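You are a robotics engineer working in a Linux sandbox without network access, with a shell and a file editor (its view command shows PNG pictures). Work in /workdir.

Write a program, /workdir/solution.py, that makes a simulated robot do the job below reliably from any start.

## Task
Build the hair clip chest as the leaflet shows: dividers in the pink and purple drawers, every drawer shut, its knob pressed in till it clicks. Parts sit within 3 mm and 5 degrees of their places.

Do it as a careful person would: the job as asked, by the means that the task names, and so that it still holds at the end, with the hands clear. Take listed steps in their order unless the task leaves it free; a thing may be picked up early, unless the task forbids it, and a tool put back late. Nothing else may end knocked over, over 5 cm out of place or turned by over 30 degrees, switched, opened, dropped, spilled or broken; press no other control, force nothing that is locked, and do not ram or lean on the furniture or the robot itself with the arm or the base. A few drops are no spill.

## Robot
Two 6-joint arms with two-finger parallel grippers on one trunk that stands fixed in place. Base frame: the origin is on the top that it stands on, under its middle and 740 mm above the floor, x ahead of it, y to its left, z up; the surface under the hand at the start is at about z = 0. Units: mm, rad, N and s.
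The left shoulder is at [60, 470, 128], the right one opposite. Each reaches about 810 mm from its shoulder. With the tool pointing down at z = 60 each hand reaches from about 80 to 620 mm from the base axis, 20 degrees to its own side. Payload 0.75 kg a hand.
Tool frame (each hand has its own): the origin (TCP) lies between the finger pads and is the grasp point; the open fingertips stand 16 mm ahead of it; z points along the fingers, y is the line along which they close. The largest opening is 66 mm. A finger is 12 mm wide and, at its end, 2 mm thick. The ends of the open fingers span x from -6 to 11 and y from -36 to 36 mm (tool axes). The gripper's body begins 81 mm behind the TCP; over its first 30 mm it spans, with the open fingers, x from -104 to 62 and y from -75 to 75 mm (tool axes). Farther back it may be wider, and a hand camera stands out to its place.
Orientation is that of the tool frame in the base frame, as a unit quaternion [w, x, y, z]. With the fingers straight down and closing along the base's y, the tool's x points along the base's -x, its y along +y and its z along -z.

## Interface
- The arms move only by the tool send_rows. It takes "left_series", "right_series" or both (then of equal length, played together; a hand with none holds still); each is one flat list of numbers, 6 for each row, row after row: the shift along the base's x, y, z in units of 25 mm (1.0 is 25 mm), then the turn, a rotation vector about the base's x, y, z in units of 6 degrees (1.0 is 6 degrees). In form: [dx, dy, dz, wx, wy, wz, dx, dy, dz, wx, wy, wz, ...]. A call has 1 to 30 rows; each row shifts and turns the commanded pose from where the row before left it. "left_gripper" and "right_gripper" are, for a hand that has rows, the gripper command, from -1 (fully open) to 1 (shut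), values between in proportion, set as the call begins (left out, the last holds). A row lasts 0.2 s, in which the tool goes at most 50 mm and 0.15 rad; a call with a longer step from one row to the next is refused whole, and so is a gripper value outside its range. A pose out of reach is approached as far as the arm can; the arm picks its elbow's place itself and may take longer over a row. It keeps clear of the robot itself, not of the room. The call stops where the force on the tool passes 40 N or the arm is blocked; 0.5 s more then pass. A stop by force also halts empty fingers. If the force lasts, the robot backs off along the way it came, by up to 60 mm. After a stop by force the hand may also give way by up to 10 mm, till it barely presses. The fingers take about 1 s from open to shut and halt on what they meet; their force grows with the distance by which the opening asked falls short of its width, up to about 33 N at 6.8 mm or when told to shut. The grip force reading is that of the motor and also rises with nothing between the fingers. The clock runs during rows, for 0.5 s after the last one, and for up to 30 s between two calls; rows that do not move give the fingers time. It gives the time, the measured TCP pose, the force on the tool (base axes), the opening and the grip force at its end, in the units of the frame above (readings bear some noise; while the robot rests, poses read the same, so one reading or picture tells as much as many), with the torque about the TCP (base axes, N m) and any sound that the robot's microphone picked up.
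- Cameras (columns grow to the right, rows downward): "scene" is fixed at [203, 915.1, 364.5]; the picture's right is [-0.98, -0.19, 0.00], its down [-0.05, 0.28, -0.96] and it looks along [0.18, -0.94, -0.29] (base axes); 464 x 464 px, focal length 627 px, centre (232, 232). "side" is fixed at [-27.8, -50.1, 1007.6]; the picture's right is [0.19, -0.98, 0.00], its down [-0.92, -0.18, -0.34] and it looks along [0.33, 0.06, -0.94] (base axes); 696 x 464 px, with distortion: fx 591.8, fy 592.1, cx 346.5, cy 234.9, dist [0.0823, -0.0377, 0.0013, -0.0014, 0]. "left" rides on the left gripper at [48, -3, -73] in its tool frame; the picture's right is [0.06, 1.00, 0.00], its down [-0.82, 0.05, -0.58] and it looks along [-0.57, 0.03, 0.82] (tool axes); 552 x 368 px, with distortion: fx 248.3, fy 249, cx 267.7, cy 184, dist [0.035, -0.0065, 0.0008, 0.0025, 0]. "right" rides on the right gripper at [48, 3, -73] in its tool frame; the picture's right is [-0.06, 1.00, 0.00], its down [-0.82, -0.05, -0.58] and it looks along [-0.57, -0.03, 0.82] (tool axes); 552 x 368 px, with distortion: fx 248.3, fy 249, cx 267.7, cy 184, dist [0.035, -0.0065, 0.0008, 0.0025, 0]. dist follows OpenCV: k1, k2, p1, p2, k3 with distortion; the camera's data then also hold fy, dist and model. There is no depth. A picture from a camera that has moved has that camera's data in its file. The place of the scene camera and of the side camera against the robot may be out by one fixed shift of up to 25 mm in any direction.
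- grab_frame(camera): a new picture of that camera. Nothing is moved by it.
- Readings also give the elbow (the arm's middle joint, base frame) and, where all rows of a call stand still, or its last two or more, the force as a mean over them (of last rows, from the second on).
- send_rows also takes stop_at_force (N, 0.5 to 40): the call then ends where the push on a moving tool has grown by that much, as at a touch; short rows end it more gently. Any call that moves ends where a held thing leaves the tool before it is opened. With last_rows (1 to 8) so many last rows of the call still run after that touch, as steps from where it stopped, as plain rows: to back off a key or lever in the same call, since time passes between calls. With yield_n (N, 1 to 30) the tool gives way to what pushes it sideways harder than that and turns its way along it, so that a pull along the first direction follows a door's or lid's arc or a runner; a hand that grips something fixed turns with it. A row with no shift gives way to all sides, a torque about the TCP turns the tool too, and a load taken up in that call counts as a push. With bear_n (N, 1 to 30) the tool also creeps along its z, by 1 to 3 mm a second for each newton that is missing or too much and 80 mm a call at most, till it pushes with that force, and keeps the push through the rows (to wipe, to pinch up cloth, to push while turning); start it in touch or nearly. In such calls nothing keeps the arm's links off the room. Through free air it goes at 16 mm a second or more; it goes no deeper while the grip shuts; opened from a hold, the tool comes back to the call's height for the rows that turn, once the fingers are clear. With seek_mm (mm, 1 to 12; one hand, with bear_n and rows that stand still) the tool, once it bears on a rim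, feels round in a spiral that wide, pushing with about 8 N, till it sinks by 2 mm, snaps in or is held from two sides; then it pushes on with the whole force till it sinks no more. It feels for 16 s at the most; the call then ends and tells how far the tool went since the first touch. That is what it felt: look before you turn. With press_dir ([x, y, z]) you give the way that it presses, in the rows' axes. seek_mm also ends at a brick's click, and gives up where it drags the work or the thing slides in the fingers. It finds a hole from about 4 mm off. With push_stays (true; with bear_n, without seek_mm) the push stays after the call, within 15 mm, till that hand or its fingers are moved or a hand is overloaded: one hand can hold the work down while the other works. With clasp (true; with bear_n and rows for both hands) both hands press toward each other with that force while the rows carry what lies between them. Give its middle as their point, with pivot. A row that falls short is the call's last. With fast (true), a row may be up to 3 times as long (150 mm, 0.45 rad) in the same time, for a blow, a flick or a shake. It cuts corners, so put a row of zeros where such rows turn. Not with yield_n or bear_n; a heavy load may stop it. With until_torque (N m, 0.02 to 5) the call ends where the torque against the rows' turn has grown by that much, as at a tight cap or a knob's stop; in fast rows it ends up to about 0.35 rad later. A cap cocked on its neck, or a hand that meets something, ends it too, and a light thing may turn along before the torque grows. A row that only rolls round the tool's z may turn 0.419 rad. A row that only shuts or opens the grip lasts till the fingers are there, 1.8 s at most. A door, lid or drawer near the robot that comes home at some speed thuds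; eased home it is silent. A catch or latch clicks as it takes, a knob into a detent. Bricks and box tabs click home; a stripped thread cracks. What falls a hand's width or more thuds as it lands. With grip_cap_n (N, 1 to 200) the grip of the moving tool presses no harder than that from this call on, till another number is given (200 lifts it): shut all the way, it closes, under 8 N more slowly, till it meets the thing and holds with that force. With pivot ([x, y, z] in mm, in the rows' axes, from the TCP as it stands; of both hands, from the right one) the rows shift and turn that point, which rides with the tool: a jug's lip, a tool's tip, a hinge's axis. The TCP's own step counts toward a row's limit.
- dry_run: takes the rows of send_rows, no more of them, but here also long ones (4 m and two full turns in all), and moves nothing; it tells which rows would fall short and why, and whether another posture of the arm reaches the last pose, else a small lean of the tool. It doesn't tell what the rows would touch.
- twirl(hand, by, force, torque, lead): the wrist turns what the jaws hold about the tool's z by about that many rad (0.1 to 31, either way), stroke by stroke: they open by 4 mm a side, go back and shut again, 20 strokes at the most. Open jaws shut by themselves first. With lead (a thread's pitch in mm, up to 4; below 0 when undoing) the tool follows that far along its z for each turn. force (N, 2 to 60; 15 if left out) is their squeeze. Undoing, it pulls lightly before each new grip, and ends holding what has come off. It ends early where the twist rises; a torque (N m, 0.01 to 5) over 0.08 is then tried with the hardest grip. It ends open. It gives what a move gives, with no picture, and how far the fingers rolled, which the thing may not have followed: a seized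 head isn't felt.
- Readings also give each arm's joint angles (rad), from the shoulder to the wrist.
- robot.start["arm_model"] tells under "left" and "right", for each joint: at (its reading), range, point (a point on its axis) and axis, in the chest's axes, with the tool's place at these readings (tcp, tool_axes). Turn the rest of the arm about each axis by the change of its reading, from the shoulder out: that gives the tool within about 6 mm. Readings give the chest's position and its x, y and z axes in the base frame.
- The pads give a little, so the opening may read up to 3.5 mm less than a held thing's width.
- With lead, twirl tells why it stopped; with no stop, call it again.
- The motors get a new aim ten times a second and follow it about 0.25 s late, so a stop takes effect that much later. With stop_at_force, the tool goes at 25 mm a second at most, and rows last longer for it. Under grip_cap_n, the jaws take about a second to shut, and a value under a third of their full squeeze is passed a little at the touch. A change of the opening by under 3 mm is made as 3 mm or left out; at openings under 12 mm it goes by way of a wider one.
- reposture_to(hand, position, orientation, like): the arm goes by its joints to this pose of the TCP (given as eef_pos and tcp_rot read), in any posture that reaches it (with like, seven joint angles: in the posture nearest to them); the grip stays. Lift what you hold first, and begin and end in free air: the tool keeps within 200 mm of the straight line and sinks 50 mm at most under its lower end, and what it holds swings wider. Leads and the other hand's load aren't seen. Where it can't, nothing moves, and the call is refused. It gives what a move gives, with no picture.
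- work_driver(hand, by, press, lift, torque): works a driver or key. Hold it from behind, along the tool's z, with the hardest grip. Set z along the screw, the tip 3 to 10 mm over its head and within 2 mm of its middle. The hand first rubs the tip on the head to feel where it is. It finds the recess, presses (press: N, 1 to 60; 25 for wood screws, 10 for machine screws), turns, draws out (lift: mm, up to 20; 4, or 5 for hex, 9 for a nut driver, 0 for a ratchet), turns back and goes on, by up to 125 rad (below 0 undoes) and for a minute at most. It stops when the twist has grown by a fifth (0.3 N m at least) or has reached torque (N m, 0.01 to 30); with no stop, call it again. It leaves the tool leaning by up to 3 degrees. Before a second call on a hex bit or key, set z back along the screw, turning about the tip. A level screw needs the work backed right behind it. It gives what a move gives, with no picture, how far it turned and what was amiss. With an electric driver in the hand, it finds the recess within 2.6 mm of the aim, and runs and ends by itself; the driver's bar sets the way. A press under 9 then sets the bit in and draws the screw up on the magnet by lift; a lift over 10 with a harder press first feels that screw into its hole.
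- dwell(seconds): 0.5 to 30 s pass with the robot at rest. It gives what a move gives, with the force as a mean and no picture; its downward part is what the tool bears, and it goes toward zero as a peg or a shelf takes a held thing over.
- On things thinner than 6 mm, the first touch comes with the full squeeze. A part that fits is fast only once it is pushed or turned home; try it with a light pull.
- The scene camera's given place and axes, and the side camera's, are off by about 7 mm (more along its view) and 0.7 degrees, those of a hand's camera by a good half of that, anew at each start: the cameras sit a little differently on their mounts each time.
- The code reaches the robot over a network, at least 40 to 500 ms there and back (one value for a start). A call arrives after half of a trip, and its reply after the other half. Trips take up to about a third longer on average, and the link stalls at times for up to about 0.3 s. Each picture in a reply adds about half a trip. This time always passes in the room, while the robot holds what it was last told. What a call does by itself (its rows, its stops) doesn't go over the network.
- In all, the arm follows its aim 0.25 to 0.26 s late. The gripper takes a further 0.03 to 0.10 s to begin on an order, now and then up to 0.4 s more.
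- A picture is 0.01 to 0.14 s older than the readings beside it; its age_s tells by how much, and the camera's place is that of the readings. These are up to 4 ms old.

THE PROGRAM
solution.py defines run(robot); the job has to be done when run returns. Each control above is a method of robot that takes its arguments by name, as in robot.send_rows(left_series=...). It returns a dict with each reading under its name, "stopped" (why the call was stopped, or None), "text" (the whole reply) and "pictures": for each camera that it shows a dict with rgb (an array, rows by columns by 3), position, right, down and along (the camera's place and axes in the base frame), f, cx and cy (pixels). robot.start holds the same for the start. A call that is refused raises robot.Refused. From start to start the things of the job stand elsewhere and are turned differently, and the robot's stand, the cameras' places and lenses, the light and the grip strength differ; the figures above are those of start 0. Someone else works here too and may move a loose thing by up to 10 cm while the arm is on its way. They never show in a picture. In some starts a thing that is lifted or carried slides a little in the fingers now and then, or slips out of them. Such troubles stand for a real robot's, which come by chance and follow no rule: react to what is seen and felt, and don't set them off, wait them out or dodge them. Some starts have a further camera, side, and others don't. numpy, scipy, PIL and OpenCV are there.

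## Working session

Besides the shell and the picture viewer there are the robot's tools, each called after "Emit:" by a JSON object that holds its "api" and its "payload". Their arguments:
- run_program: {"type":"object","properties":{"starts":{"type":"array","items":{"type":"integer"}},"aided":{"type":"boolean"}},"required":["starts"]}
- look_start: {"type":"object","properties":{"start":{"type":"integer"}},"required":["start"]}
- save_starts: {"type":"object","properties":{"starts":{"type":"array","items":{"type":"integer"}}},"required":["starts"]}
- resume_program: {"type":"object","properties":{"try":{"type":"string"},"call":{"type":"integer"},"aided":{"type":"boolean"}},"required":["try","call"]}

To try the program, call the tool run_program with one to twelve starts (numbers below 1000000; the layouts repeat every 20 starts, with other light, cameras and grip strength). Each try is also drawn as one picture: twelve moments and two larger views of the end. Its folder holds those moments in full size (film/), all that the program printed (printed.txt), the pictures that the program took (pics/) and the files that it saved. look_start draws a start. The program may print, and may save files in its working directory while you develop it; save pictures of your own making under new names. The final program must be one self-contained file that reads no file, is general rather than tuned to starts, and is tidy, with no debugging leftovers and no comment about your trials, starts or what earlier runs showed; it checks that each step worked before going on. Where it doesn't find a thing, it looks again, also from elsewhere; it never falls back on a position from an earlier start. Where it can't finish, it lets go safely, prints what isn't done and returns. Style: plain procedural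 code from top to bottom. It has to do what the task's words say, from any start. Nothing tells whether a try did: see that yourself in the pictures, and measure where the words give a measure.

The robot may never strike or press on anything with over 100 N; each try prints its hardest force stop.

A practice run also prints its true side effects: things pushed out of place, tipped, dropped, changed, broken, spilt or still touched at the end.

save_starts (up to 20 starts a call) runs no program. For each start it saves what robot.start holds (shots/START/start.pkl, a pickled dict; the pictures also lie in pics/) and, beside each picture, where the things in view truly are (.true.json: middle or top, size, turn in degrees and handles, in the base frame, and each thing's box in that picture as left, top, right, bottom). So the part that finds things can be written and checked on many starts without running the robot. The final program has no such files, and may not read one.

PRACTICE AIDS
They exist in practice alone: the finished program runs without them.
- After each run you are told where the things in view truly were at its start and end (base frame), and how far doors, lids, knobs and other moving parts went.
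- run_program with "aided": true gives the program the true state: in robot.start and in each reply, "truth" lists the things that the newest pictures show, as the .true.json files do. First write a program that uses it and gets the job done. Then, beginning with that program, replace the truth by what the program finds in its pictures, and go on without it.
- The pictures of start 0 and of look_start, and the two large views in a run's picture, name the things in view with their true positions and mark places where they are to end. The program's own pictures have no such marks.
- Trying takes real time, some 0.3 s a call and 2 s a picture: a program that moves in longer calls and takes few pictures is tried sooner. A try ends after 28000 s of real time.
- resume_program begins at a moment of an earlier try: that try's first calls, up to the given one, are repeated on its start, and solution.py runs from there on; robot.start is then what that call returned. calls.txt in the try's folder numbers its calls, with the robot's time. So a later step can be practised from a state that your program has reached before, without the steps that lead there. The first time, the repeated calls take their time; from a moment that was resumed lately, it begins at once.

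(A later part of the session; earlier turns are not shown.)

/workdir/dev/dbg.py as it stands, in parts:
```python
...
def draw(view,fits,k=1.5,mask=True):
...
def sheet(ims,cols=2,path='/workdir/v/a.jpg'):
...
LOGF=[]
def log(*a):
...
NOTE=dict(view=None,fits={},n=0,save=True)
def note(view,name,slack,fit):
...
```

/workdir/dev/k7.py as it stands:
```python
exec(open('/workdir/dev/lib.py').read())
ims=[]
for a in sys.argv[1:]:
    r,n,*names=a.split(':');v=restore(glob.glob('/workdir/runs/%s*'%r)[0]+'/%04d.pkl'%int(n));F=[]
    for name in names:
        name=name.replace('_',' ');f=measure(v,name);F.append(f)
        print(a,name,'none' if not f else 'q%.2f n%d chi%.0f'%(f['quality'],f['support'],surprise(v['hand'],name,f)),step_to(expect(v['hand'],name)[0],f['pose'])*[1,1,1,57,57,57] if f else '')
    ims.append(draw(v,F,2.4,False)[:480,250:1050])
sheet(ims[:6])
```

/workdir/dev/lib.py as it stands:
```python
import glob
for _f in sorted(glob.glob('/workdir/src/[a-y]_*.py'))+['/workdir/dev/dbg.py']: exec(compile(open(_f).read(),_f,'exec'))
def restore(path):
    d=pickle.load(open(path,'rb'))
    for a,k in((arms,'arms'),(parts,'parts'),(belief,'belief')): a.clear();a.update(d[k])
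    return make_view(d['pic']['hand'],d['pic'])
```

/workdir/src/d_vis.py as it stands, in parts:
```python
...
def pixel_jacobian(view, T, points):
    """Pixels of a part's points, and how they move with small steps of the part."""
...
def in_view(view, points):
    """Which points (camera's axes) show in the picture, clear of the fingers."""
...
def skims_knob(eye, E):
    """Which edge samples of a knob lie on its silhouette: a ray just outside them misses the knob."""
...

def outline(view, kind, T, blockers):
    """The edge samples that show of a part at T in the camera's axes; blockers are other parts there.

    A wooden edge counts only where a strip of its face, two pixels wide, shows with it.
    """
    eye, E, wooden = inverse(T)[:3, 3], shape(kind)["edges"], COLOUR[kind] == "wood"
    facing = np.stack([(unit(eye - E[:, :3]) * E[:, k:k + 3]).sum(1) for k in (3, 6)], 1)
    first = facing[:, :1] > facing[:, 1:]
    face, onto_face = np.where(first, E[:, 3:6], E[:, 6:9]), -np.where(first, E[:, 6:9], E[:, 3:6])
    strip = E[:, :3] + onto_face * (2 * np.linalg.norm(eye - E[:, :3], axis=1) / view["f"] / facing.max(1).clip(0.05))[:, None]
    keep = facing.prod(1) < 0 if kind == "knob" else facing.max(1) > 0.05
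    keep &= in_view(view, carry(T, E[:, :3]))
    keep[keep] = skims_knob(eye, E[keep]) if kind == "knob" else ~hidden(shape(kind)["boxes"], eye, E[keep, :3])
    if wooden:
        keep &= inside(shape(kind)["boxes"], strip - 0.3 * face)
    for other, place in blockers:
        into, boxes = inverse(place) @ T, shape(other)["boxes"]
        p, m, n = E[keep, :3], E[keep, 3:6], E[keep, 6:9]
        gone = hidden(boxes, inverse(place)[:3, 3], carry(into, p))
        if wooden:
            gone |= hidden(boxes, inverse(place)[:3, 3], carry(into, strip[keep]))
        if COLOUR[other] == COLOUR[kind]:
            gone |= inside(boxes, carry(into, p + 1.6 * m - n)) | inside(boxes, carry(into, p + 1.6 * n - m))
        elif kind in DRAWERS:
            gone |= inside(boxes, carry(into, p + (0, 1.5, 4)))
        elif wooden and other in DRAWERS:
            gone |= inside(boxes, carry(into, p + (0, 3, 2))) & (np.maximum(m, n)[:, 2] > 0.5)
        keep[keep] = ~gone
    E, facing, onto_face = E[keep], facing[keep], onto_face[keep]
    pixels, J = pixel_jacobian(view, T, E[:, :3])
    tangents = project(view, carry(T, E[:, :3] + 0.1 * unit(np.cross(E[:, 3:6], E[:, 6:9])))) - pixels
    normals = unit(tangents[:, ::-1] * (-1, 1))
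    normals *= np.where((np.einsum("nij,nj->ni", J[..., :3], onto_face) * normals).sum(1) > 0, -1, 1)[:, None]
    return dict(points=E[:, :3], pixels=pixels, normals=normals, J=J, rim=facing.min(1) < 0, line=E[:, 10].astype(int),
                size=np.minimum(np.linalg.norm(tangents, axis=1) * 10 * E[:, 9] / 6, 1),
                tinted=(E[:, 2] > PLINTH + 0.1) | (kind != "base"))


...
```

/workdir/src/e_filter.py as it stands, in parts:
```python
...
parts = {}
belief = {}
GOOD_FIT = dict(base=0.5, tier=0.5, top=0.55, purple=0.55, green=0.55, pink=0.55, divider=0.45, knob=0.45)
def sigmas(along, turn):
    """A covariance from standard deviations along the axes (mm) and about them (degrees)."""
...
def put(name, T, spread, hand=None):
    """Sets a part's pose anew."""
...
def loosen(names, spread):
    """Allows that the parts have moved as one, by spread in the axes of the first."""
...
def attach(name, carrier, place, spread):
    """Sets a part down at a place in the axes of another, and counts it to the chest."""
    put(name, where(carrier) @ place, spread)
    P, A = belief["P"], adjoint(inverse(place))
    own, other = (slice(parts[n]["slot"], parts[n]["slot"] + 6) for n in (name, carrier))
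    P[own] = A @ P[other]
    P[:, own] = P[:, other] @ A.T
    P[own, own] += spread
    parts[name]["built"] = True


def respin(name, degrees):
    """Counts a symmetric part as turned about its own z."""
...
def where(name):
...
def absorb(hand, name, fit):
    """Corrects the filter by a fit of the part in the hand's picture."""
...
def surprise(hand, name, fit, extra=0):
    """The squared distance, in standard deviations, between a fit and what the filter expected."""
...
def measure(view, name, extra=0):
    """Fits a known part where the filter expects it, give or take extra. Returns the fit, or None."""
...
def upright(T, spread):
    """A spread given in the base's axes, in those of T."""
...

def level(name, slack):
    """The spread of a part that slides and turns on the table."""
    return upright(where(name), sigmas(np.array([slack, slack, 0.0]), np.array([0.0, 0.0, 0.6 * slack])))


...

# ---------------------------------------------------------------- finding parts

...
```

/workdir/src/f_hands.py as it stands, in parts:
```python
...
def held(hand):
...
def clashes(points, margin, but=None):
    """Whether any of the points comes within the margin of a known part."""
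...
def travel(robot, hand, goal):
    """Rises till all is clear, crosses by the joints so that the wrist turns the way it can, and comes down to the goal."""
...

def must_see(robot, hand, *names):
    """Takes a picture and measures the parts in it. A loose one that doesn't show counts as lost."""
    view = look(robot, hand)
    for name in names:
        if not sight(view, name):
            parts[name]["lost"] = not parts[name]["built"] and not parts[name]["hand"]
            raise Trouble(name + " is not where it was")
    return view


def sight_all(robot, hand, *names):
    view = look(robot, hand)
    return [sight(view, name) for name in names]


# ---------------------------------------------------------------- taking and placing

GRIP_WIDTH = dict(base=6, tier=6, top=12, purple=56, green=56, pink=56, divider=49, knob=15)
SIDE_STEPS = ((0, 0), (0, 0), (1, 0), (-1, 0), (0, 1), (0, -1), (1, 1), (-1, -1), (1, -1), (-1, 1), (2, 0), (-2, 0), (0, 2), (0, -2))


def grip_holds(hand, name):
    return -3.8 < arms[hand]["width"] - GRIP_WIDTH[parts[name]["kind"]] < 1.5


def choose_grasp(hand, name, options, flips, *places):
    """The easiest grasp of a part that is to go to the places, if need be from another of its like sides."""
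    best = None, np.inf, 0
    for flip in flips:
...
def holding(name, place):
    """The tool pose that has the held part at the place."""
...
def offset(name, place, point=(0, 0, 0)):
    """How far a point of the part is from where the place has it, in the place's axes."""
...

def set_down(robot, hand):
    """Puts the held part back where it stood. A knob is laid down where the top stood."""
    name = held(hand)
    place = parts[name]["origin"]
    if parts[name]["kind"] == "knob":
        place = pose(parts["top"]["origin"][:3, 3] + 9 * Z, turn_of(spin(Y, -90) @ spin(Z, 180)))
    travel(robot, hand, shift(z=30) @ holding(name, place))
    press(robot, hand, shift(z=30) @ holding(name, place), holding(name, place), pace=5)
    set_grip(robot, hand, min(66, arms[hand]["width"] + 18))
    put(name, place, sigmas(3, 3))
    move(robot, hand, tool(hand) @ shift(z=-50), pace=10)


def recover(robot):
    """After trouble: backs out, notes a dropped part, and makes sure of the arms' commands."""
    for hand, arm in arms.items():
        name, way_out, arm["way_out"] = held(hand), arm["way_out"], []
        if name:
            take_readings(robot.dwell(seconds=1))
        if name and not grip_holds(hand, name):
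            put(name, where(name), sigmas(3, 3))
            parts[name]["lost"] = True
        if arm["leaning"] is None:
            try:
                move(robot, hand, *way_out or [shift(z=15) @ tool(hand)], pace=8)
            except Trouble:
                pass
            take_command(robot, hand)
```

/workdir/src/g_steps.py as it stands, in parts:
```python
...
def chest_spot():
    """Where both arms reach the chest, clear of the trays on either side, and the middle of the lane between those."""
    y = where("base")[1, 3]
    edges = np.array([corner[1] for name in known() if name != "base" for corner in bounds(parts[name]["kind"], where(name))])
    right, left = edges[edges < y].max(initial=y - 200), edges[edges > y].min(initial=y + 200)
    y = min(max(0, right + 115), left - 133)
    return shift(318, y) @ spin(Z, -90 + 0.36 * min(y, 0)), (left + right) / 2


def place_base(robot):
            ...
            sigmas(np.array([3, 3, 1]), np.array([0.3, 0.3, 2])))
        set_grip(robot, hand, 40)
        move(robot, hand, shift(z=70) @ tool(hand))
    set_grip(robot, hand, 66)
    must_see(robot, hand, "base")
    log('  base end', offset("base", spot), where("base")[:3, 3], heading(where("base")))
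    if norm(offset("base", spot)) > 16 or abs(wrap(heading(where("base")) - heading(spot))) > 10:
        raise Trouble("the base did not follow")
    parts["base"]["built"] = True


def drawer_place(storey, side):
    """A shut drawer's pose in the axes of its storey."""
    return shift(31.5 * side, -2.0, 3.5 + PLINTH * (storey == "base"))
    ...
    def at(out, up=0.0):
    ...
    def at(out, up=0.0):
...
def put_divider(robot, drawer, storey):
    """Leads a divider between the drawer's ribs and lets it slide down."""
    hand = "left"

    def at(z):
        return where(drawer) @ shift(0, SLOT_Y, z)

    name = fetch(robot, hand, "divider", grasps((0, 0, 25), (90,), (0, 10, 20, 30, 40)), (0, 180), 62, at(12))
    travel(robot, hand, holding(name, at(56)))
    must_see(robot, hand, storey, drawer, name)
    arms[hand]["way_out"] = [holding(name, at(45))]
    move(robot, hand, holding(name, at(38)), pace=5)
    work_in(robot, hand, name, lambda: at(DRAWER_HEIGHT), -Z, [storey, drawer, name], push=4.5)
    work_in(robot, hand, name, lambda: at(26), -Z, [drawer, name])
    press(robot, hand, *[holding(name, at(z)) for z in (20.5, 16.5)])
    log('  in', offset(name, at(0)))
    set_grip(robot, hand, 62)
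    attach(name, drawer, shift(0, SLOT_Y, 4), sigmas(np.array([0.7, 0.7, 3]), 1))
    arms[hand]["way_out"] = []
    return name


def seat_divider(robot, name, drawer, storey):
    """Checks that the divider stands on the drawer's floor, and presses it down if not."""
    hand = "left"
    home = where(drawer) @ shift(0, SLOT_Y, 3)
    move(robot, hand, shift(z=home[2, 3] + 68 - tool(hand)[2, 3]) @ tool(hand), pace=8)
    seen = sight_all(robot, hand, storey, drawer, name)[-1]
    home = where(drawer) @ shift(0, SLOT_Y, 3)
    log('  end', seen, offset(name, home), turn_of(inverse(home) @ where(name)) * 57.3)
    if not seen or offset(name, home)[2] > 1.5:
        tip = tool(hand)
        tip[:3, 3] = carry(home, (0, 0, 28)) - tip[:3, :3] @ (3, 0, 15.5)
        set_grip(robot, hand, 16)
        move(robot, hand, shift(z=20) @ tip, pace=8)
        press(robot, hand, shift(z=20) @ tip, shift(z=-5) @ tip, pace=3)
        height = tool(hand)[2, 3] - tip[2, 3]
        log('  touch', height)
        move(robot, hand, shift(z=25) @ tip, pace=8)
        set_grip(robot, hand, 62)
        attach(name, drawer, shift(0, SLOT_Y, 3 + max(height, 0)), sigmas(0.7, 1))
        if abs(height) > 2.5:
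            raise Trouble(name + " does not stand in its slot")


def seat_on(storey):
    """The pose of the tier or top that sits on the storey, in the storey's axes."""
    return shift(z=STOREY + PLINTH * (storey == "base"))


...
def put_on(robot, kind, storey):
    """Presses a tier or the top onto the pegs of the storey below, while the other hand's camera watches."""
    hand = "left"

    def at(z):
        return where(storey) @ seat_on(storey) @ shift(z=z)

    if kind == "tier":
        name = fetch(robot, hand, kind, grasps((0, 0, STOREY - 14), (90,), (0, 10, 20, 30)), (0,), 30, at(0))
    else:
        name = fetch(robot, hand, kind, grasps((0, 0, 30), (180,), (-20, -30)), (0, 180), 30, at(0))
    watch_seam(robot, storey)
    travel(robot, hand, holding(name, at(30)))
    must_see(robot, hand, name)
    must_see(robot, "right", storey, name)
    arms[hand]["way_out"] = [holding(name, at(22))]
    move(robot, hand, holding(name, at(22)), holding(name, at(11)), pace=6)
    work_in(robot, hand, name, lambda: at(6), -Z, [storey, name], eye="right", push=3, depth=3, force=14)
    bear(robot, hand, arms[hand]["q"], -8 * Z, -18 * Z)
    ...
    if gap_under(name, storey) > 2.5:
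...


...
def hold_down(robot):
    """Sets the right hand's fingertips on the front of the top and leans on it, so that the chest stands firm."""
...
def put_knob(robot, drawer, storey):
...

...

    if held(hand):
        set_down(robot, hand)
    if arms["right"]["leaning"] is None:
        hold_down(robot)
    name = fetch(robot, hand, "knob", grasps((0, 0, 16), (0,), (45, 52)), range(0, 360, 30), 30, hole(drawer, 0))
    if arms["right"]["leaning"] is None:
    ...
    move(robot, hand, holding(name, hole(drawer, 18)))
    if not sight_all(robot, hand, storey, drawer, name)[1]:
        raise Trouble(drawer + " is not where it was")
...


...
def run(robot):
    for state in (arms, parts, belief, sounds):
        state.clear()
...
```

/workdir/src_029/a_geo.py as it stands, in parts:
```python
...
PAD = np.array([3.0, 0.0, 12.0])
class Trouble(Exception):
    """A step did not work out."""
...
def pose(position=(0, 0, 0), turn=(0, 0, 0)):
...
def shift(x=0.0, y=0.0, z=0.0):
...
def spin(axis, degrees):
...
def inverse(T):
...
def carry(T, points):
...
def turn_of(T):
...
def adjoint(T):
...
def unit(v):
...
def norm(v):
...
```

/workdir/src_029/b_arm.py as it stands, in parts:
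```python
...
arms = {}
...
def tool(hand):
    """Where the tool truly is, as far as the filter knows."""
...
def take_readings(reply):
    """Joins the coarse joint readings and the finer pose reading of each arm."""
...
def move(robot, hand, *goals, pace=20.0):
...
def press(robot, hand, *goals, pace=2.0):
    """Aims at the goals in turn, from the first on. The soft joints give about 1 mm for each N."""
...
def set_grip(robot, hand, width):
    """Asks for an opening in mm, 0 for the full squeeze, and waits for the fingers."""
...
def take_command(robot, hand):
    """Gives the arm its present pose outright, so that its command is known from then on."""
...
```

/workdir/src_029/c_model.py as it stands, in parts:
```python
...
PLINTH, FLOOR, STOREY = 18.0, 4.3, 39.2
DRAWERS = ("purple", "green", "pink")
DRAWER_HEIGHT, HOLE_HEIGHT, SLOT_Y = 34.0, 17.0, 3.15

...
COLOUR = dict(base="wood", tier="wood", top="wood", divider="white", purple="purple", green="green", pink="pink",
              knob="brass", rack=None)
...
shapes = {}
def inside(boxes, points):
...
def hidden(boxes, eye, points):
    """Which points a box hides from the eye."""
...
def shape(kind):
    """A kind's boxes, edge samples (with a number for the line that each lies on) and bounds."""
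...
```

```bash
cd /workdir && python3 dev/k7.py 035_start21:457:base 035_start22:212:base 035_start31:359:tier_1 035_start34:161:base 035_start37:203:base 029_start10:583:base 2>&1 | tail -12; for r in 21 22 31 34 37; do grep -n "TROUBLE" runs/035_start$r/out.txt | head -4; done
```

```text
035_start21:457:base base none 
035_start22:212:base base q0.63 n69 chi1 [-1.32 -1.83 -0.46 -0.17 -0.11  0.26]
035_start31:359:tier_1 tier 1 q0.57 n51 chi10 [ 0.13 -0.33 -0.11 -0.04  0.36 -0.23]
035_start34:161:base base q0.60 n61 chi1 [-0.22 -0.23 -0.21 -0.02  0.03 -0.01]
035_start37:203:base base q0.62 n74 chi6 [ 0.29 -2.08 -1.1  -0.23  0.09  0.35]
029_start10:583:base base q0.56 n45 chi12 [-0.23  1.12  0.63  0.31 -0.05 -0.34]
430:TROUBLE divider 1 does not stand in its slot
451:TROUBLE tier 2 is not where it was
455:TROUBLE tier 2 is not where it was
459:TROUBLE tier 2 is not where it was
201:TROUBLE divider 4 does not stand in its slot
217:TROUBLE base is not where it was
221:TROUBLE base is not where it was
225:TROUBLE base is not where it was
30:TROUBLE base is not where it was
338:TROUBLE tier 1 is not where it was
342:TROUBLE tier 1 is not where it was
346:TROUBLE tier 1 is not where it was
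165:TROUBLE base is not where it was
169:TROUBLE base is not where it was
173:TROUBLE base is not where it was
177:TROUBLE base is not where it was
214:TROUBLE base is not where it was
218:TROUBLE base is not where it was
226:TROUBLE base is not where it was
230:TROUBLE base is not where it was
```

```bash
cd /workdir && python3 dev/k7.py 035_start21:457:tier_2 035_start22:212:base 035_start31:359:tier_1 035_start34:161:base 035_start37:203:base 029_start10:583:base 2>&1 | tail -12
```

```text
035_start21:457:tier_2 tier 2 q0.71 n59 chi40 [ 0.27  7.79 -0.49  0.22 -0.38 -0.39]
035_start22:212:base base q0.63 n69 chi1 [-1.32 -1.83 -0.46 -0.17 -0.11  0.26]
035_start31:359:tier_1 tier 1 q0.57 n51 chi10 [ 0.13 -0.33 -0.11 -0.04  0.36 -0.23]
035_start34:161:base base q0.60 n61 chi1 [-0.22 -0.23 -0.21 -0.02  0.03 -0.01]
035_start37:203:base base q0.62 n74 chi6 [ 0.29 -2.08 -1.1  -0.23  0.09  0.35]
029_start10:583:base base q0.56 n45 chi12 [-0.23  1.12  0.63  0.31 -0.05 -0.34]
```

View /workdir/v/a.jpg

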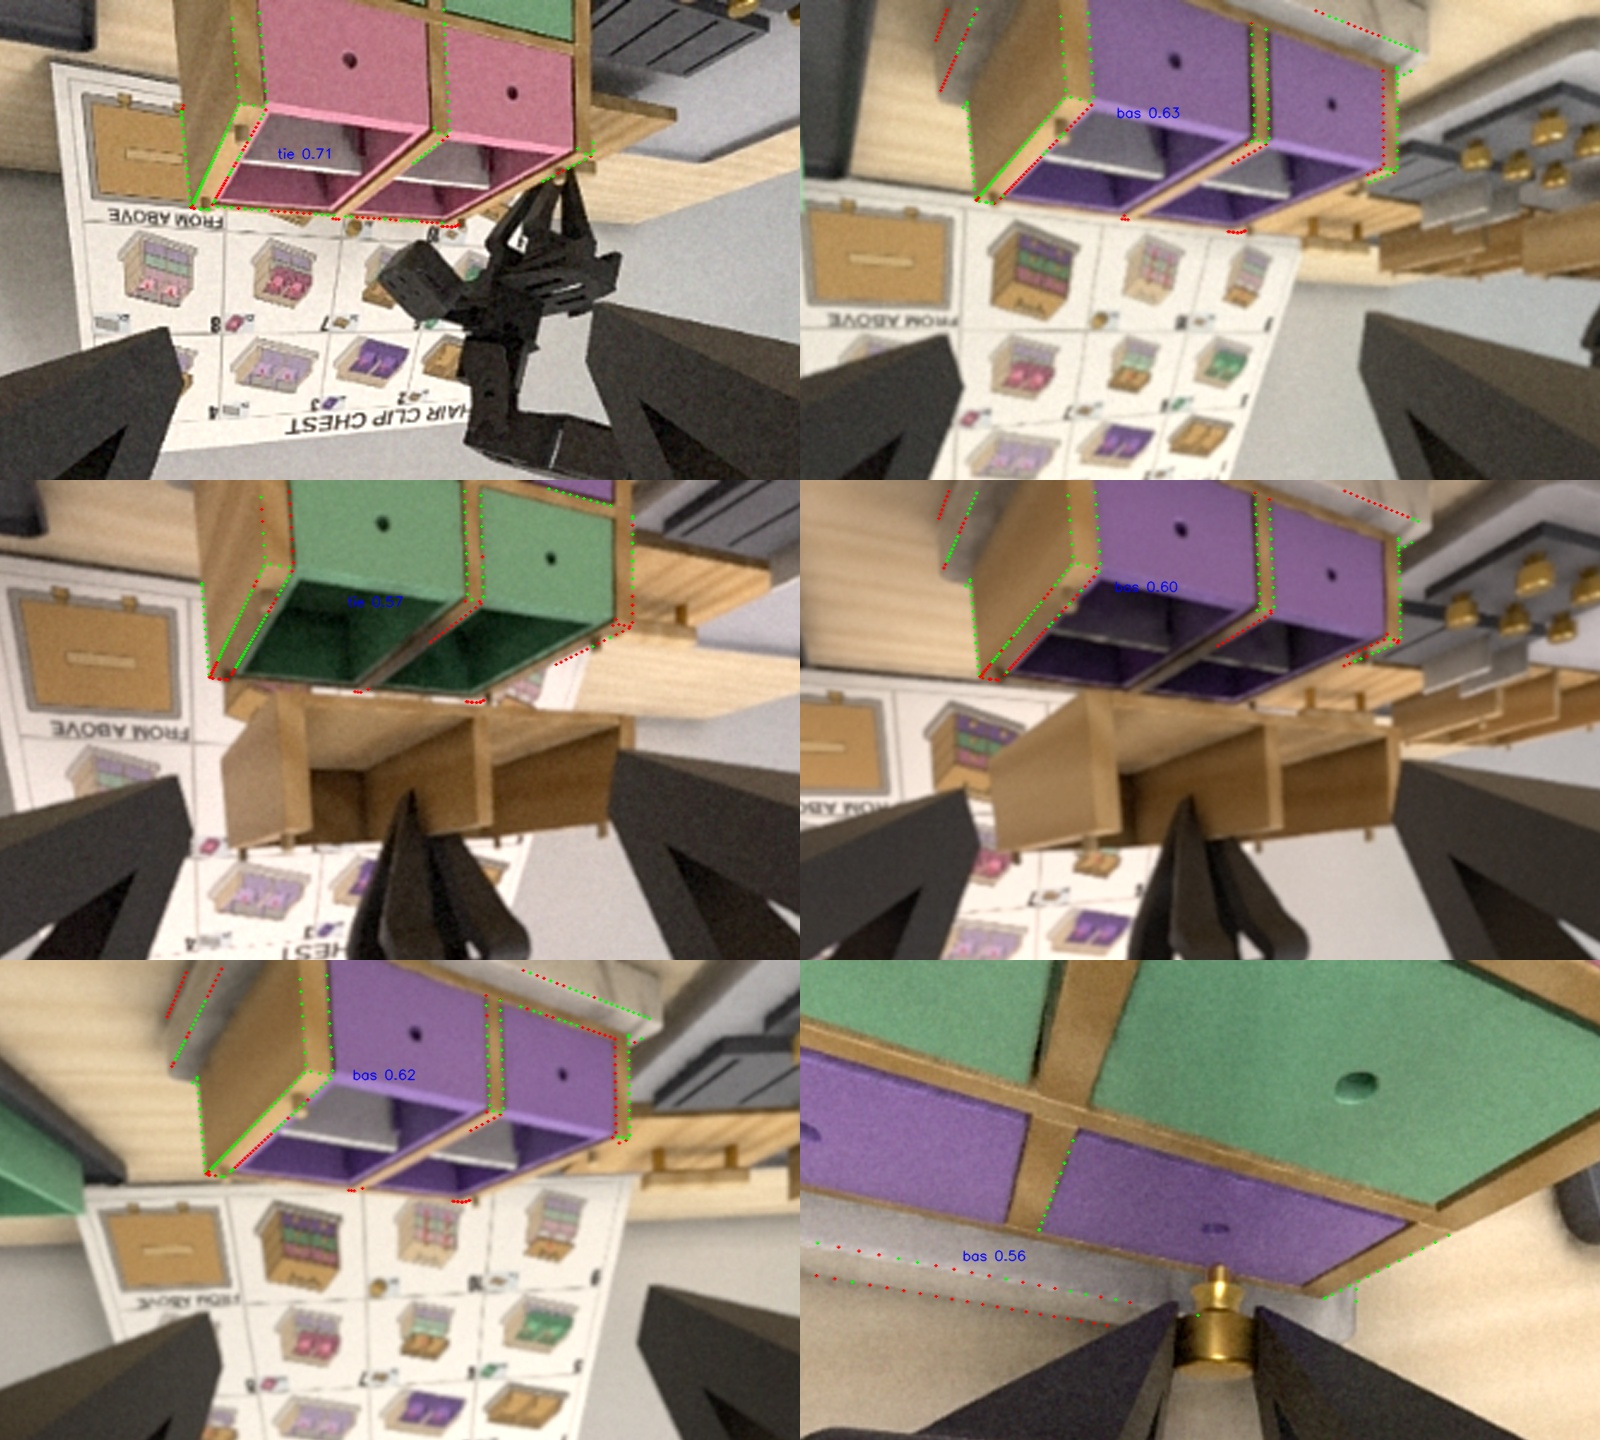

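```bash
cd /workdir && python3 - <<'E'
import re
p='src/d_vis.py';s=open(p).read()
a=s.index('def outline(');b=s.index('    pixels, J = pixel_jacobian(view, T, E[:, :3])')
s=s[:a]+'''def outline(view, kind, T, blockers):
    """The edge samples that show of a part at T in the camera's axes; blockers are other parts there.

    A wooden face counts only where a strip of it, two pixels wide, shows along the edge.
    """
    eye, E, wooden = inverse(T)[:3, 3], shape(kind)["edges"], COLOUR[kind] == "wood"
    facing = np.stack([(unit(eye - E[:, :3]) * E[:, k:k + 3]).sum(1) for k in (3, 6)], 1)
    keep = facing.prod(1) < 0 if kind == "knob" else facing.max(1) > 0.05
    keep &= in_view(view, carry(T, E[:, :3]))
    keep[keep] = skims_knob(eye, E[keep]) if kind == "knob" else ~hidden(shape(kind)["boxes"], eye, E[keep, :3])
    for other, place in blockers:
        into, boxes = inverse(place) @ T, shape(other)["boxes"]
        p, m, n = E[keep, :3], E[keep, 3:6], E[keep, 6:9]
        gone = hidden(boxes, inverse(place)[:3, 3], carry(into, p))
        if COLOUR[other] == COLOUR[kind]:
            gone |= inside(boxes, carry(into, p + 1.6 * m - n)) | inside(boxes, carry(into, p + 1.6 * n - m))
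        elif kind in DRAWERS:
            gone |= inside(boxes, carry(into, p + (0, 1.5, 4)))
        elif wooden and other in DRAWERS:
            gone |= inside(boxes, carry(into, p + (0, 3, 2))) & (np.maximum(m, n)[:, 2] > 0.5)
        keep[keep] = ~gone
    E, facing = E[keep], facing[keep]
    if wooden:
        width = 2 * np.linalg.norm(eye - E[:, :3], axis=1, keepdims=True) / view["f"] / facing.clip(0.05)
        for k, (face, other_face) in enumerate(((E[:, 3:6], E[:, 6:9]), (E[:, 6:9], E[:, 3:6]))):
            strip = E[:, :3] - other_face * width[:, k:k + 1]
            shows = inside(shape(kind)["boxes"], strip - 0.3 * face)
            for other, place in blockers:
                shows &= ~hidden(shape(other)["boxes"], inverse(place)[:3, 3], carry(inverse(place) @ T, strip))
            facing[~shows, k] = np.minimum(facing[~shows, k], 0)
        E, facing = E[facing.max(1) > 0.05], facing[facing.max(1) > 0.05]
    onto_face = -np.where(facing[:, :1] > facing[:, 1:], E[:, 6:9], E[:, 3:6])
'''+s[b:]
open(p,'w').write(s)

p='src/e_filter.py';s=open(p).read()
s=s.replace('''    parts[name]["built"] = True


def respin''','''    parts[name].update(built=True, carrier=carrier)


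def respin''')
a=s.index('def level(');b=s.index('# ---------------------------------------------------------------- finding parts')
s=s[:a]+'''def play(name, slack):
    """The spread of a part that has moved by about slack: between the pads, in its seat or on the table."""
    part = parts[name]
    if part["hand"]:
        A = adjoint(inverse(part["pose"]) @ pose(PAD))
        return A @ sigmas(np.array([0.6, 0.1, 0.6]) * slack, np.array([0.6, 2.0, 0.3]) * slack) @ A.T
    if part["built"] and COLOUR[part["kind"]] != "wood":
        return sigmas(slack * (Y if part["kind"] in DRAWERS else Z), 0)
    return upright(where(name), sigmas(slack * (X + Y), 0.6 * slack * Z))


def moves_with(name):
    """The part and those that go along when it moves."""
    whole = parts[name]["built"] and COLOUR[parts[name]["kind"]] == "wood"
    return [name] + [other for other, part in parts.items()
                     if other != name and part["built"] and (whole or part.get("carrier") == name)]


def sight(view, name, slacks=(0, 3, 9)):
    """Measures a part and corrects the filter, allowing that it moved if it must have. Tells whether it showed."""
    hand, part = view["hand"], parts[name]
    own = sigmas(0.35, 0.3) + (play(name, 10) if part["built"] and part["kind"] in DRAWERS else 0)
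    best, merit = None, GOOD_FIT[part["kind"]] - 0.08 * part["built"]
    for slack in slacks:
        fit = measure(view, name, play(name, slack))
        note(view, name, slack, fit)
        if fit and fit["support"] > (3 if part["kind"] == "knob" else 8) and surprise(hand, name, fit, own + play(name, slack + 1)) < 30:
            doubt = (0.2 if part["built"] else 0.12) * (surprise(hand, name, fit, own) > 30)
            if fit["quality"] - doubt > merit:
                best, merit = fit, fit["quality"] - doubt
        if merit > GOOD_FIT[part["kind"]] + 0.1:
            break
    if best and surprise(hand, name, best) > 22:
        loosen([name], sigmas(0.35, 0.3))
        slack = next((slack for slack in (0, 1, 2, 4, 8) if surprise(hand, name, best, play(name, slack)) < 15), 16)
        loosen(moves_with(name), play(name, 2 * slack))
        log('    moved', name, slack)
    if best:
        absorb(hand, name, best)
    return best is not None


'''+s[b:]
open(p,'w').write(s)
E
grep -n "level(\|slip(\|chest()" src/*.py; python3 dev/k7.py 035_start21:457:tier_2 035_start22:212:base 035_start31:359:tier_1 035_start34:161:base 035_start37:203:base 029_start10:583:base 2>&1 | tail -12; python3 dev/brief.py 035_start21 | sed -n '/\[4[12][0-9]\]/,/TROUBLE tier/p' | tail -32
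```

```text
035_start21:457:tier_2 tier 2 q0.74 n68 chi40 [ 0.23  7.86 -0.5   0.25 -0.34 -0.39]
035_start22:212:base base q0.61 n70 chi1 [-1.37 -1.84 -0.32 -0.17 -0.03  0.25]
035_start31:359:tier_1 tier 1 q0.58 n62 chi11 [ 0.19 -0.55  0.12  0.09  0.35 -0.19]
035_start34:161:base base q0.61 n69 chi1 [-0.17 -0.41 -0.07 -0.    0.03  0.03]
035_start37:203:base base q0.61 n77 chi9 [ 0.08 -1.98 -0.72 -0.22  0.34  0.32]
029_start10:583:base base q0.50 n50 chi9 [-0.23  0.93  0.86  0.28  0.08 -0.16]
 [415] pin2:.84 div1:.82
 before [-0.04 0.73 2.69] [ 0.15 0.24 -0.37] [0. 0. 0.]
 pressed [ 0.28 -0.59 -5.11]
 in [-0.57 -1.18 15.97]
== 24 put_divider divider 1 at call 423 t=838 cpu=37
 [425] tie2:.86!39
 moved tier 2 0
 [425] pin2:.79!70
 moved pink 2 1
 [425] div1:.72
 end True [ 0.19 -5.31 5.46] [-0.09 0.14 0.07]
 touch 4.6627909584590554
TROUBLE divider 1 does not stand in its slot
 [436] tie2:.83!47
 moved tier 2 2
 [436] pin2:.68 div1:.71!107 div1/3:.73!118 div1/9:.73!119
 moved divider 1 4
 end True [-0. -0.09 5.61] [-0.52 0.09 0. ]
 touch 1.6074650280215792
== 25 seat_divider None at call 441 t=869 cpu=38
 [444] top/-1:.86
 [446] top:.96
 [449] top:.95
 pick miss top [ 0.08 0.9 -0.15 0.14 -0.01 -0.05]
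 [457] tie2:.66!45 tie2/3:.66!45 tie2/9:.66!45
TROUBLE tier 2 is not where it was
```

View /workdir/v/a.jpg

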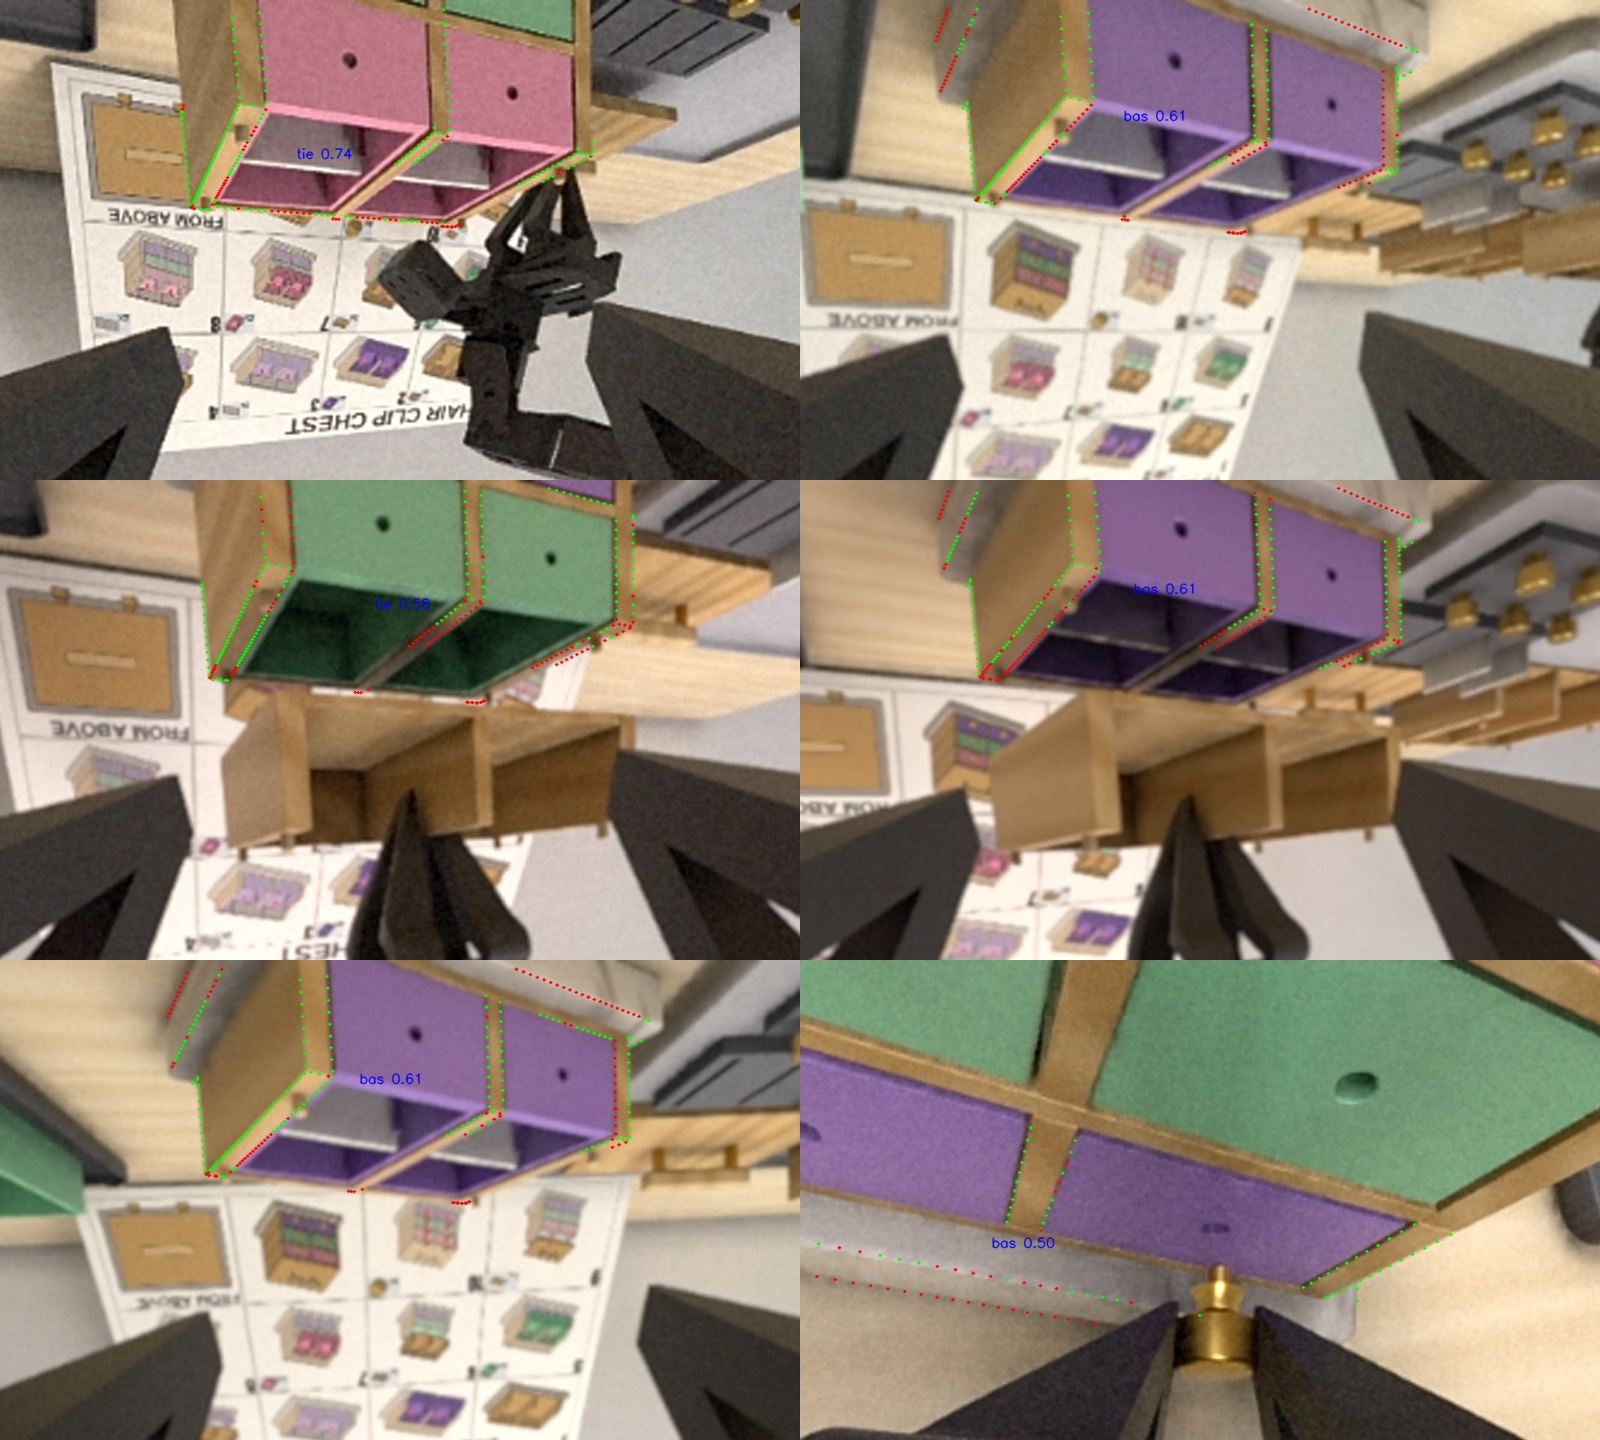

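```bash
cd /workdir && python3 - <<'E'
p='src/g_steps.py';s=open(p).read()
s=s.replace("return shift(318, y) @ spin(Z, -90 + 0.36 * min(y, 0)), (left + right) / 2","return shift(346 + 0.22 * min(y, 0), y) @ spin(Z, -90 + 0.28 * min(y, 0)), (left + right) / 2")
s=s.replace('''    parts["base"]["built"] = True
''','''    parts["base"]["built"] = True
    # The plinth tells the base from a tier, but its edges are too soft for fine work.
    edges = shape("base")["edges"]
    shape("base")["edges"] = edges[edges[:, 2] > PLINTH + 0.1]
''')
a=s.index('def seat_divider(');b=s.index('def seat_on(')
s=s[:a]+'''def divider_rise(robot, name, drawer, storey):
    """How high the divider stands over the drawer's floor, as seen from above; infinite if it does not show."""
    view = look(robot, "left")
    sight(view, storey)
    sight(view, drawer)
    attach(name, drawer, DIVIDER_PLACE, sigmas(np.array([0.2, 0.2, 4]), 0.7))
    seen = sight(view, name, (0,))
    log('  end', seen, offset(name, where(drawer) @ DIVIDER_PLACE), turn_of(inverse(where(drawer)) @ where(name)) * 57.3)
    return offset(name, where(drawer) @ DIVIDER_PLACE)[2] if seen else np.inf


def seat_divider(robot, name, drawer, storey):
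    """Checks that the divider stands on the drawer's floor, and presses it down if not."""
    hand = "left"
    above = shift(z=where(drawer)[2, 3] + 71 - tool(hand)[2, 3]) @ tool(hand)
    move(robot, hand, above, pace=8)
    if divider_rise(robot, name, drawer, storey) > 2:
        tip = above.copy()
        tip[:3, 3] = carry(where(drawer) @ DIVIDER_PLACE, (0, 0, 28)) - tip[:3, :3] @ (3, 0, 15.5)
        set_grip(robot, hand, 16)
        move(robot, hand, shift(z=20) @ tip, pace=8)
        press(robot, hand, shift(z=20) @ tip, shift(z=-5) @ tip, pace=3)
        touch = tool(hand)[2, 3] - tip[2, 3]
        log('  touch', touch)
        move(robot, hand, above, pace=8)
        set_grip(robot, hand, 62)
        if divider_rise(robot, name, drawer, storey) > 3 and touch > 5.5:
            raise Trouble(name + " does not stand in its slot")
    attach(name, drawer, DIVIDER_PLACE, sigmas(0.4, 0.7))


'''+s[b:]
s=s.replace('''        return where(drawer) @ shift(0, SLOT_Y, z)
''','''        return where(drawer) @ shift(0, DIVIDER_PLACE[1, 3], z)
''')
s=s.replace("attach(name, drawer, shift(0, SLOT_Y, 4), sigmas(np.array([0.7, 0.7, 3]), 1))","attach(name, drawer, DIVIDER_PLACE, sigmas(np.array([0.7, 0.7, 3]), 1))")
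s=s.replace("(90,), (0, 10, 20, 30)), (0,), 30, at(0))","(90,), (0, 10, 20, 30, 40)), (0,), 30, at(0))")
s=s.replace("(180,), (-20, -30))","(180,), (-20, -30, -40))")
s=s.replace('''    if held(hand):
        set_down(robot, hand)
    if arms["right"]["leaning"] is None:
        hold_down(robot)
    name = fetch''','''    if arms["right"]["leaning"] is None and not held(hand):
        hold_down(robot)
    name = fetch''')
s=s.replace('''            recover(robot)
            if not tries_left:''','''            recover(robot, afresh=tries_left in (3, 1))
            if not tries_left:''')
s=s.replace("for state in (arms, parts, belief, sounds):","for state in (arms, parts, belief, shapes, sounds):")
open(p,'w').write(s)

p='src/c_model.py';s=open(p).read()
s=s.replace("DRAWER_HEIGHT, HOLE_HEIGHT, SLOT_Y = 34.0, 17.0, 3.15","DRAWER_HEIGHT, HOLE_HEIGHT = 34.0, 17.0\nDIVIDER_PLACE = shift(0, 3.15, 3.8)")
open(p,'w').write(s)

p='src/f_hands.py';s=open(p).read()
a=s.index('def must_see(');b=s.index('# ---------------------------------------------------------------- taking and placing')
s=s[:a]+'''def sight_all(robot, hand, *names):
    """Takes a picture and measures the parts in it. Returns those that did not show."""
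    view = look(robot, hand)
    return [name for name in names if not sight(view, name)]


def must_see(robot, hand, *names):
    """Measures the parts, if need be again from higher up. A loose one that does not show counts as lost."""
    unseen = sight_all(robot, hand, *names)
    if unseen:
        move(robot, hand, shift(z=15) @ tool(hand), pace=8)
        unseen = sight_all(robot, hand, *unseen)
    for name in unseen:
        parts[name]["lost"] = not parts[name]["built"] and not parts[name]["hand"]
        raise Trouble(name + " is not where it was")


'''+s[b:]
a=s.index('def set_down(')
s=s[:a]+'''def set_down(robot, hand):
    """Puts the held part back where it stood. A knob is laid on a free spot where the top stood."""
    name = held(hand)
    place = parts[name]["origin"]
    if parts[name]["kind"] == "knob":
        spots = carry(parts["top"]["origin"], [(x, y, 9) for y in (0, -28, 28) for x in (0, -40, 40)])
        place = pose(min(spots, key=lambda spot: clashes(spot[None], 18)), turn_of(spin(Y, -90) @ spin(Z, 180)))
    travel(robot, hand, shift(z=30) @ holding(name, place))
    press(robot, hand, shift(z=30) @ holding(name, place), holding(name, place), pace=5)
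    set_grip(robot, hand, min(66, arms[hand]["width"] + 18))
    put(name, place, sigmas(3, 3))
    move(robot, hand, tool(hand) @ shift(z=-50), pace=10)


def back_out(robot, hand):
    """Notes a dropped part, leaves the work the way the hand came, and makes sure of the arm's command."""
    arm, name = arms[hand], held(hand)
    way_out, arm["way_out"] = arm["way_out"], []
    if name:
        take_readings(robot.dwell(seconds=1))
    if name and not grip_holds(hand, name):
        put(name, where(name), sigmas(3, 3))
        parts[name]["lost"] = True
    if arm["leaning"] is None:
        move(robot, hand, *way_out or [shift(z=15) @ tool(hand)], pace=8)
        take_command(robot, hand)


def recover(robot, afresh):
    """After trouble: backs both hands out, trusts the filter less, and puts held parts down to begin afresh."""
    for hand, arm in arms.items():
        offsets = np.arange(arm["slot"], arm["slot"] + 6)
        belief["P"][offsets, offsets] += 0.003 ** 2
    for action in (back_out, set_down) if afresh else (back_out,):
        for hand in arms:
            try:
                if action is back_out or held(hand):
                    action(robot, hand)
            except (Trouble, robot.Refused) as trouble:
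                print("Trouble:", trouble)
'''
open(p,'w').write(s)
p='src/g_steps.py';s=open(p).read()
s=s.replace('''    if not sight_all(robot, hand, storey, drawer, name)[1]:''','''    if drawer in sight_all(robot, hand, storey, drawer, name):''')
open(p,'w').write(s)
E
grep -n "SLOT_Y\|sight_all" src/*.py
cat > dev/k8.py <<'E'
exec(open('/workdir/dev/lib.py').read())
NOTE['save']=False;LOGF.append(sys.stdout)
ims=[]
for a in sys.argv[1:]:
    r,n=a.split(':');v=restore(glob.glob('/workdir/runs/%s*'%r)[0]+'/%04d.pkl'%int(n))
    dv=[k for k in parts if parts[k]['kind']=='divider' and parts[k]['built']]
    name=max(dv,key=lambda k:where(k)[2,3]*10-norm(where(k)[:3,3]-tool('left')[:3,3]))
    drawer=min([k for k in parts if parts[k]['kind'] in DRAWERS and parts[k]['built']],key=lambda k:norm(where(k)[:3,3]-where(name)[:3,3]))
    storey='base' if 'purple' in drawer else max(['tier 1','tier 2'],key=lambda k:where(k)[2,3])
    shapes.clear();e=shape('base')['edges'];shape('base')['edges']=e[e[:,2]>PLINTH+.1]
    look=lambda r,h:v
    print(a,divider_rise(None,name,drawer,storey))
    ims.append(draw(v,NOTE['fits'].values(),1.5,False))
sheet(ims[:6])
E
python3 dev/k8.py 035_start21:425 035_start22:182 035_start22:193; grep -h -B3 "  end True\|  end False" runs/035*/out.txt | grep "divider . s0" | awk '{print $1,$3,$4,$6,$7,$8}' | tr '\n' ';'
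```

```text
src/f_hands.py:144:def sight_all(robot, hand, *names):
src/f_hands.py:152:    unseen = sight_all(robot, hand, *names)
src/f_hands.py:155:        unseen = sight_all(robot, hand, *unseen)
src/f_hands.py:253:        sight_all(robot, eye or hand, *watch)
src/g_steps.py:96:    sight_all(robot, hand, storey, name)
src/g_steps.py:207:    sight_all(robot, "right", storey, name)
src/g_steps.py:267:        sight_all(robot, hand, storey, drawer, name)
src/g_steps.py:304:    if drawer in sight_all(robot, hand, storey, drawer, name):
src/g_steps.py:323:    seen = sight_all(robot, hand, storey, name)
    [1 l] tier 2 s0 q0.86 n148 chi38 [ 1.71 -0.75 -0.26  0.04  0.08  0.04]
    moved tier 2 0
    [1 l] pink 2 s0 q0.79 n100 chi69 [ 1.72 -1.24 -0.43 -0.42  0.18 -0.06]
    moved pink 2 16
    [1 l] divider 1 s0 q0.80 n47 chi18 [-1.04  0.59 -0.37  0.82 -0.46 -0.38]
  end True [-0.51  0.16 -0.16] [ 0.49 -0.77 -0.33]
035_start21:425 -0.16311687562517818
    [2 l] base s0 q0.85 n150 chi158 [-3.58 -0.6   0.12  0.1   0.1  -0.14]
    moved base 1
    [2 l] purple 2 s0 q0.82 n89 chi4 [-0.47 -0.44 -0.35 -0.19  0.11 -0.07]
    [2 l] divider 4 s0 q0.92 n51 chi15 [ 0.99  0.54 -0.31  0.53  0.52  0.16]
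  end True [ 0.47  0.22 -0.45] [0.26 0.79 0.08]
035_start22:182 -0.4471016185720984
    [3 l] base s0 q0.85 n154 chi3 [ 0.08  0.49 -0.31 -0.09  0.02 -0.1 ]
    [3 l] purple 2 s0 q0.83 n105 chi20 [ 0.59  0.83 -0.14  0.08  0.3  -0.23]
    [3 l] divider 4 s0 q0.89 n50 chi29 [-1.36  0.69  0.84  1.22 -0.11 -0.38]
    moved divider 4 0
  end True [-1.12  0.54  0.8 ] [ 0.88 -0.22 -0.23]
035_start22:193 0.7992520591081522
[132 divider 4 q0.88 n47 chi1;[161 divider 3 q0.85 n46 chi5;[390 divider 2 q0.87 n37 chi2;[425 divider 1 q0.72 n52 chi13;[155 divider 3 q0.96 n34 chi10;[182 divider 4 q0.82 n54 chi20;[193 divider 4 q0.91 n50 chi8;[124 divider 3 q0.94 n34 chi6;[164 divider 1 q0.92 n39 chi23;[402 divider 2 q0.90 n37 chi12;[435 divider 4 q0.85 n67 chi20;[150 divider 3 q0.92 n37 chi9;[223 divider 1 q0.91 n38 chi25;[117 divider 3 q0.90 n37 chi4;[143 divider 1 q0.93 n54 chi5;[128 divider 4 q0.86 n39 chi16;[185 divider 3 q0.90 n56 chi7;
```

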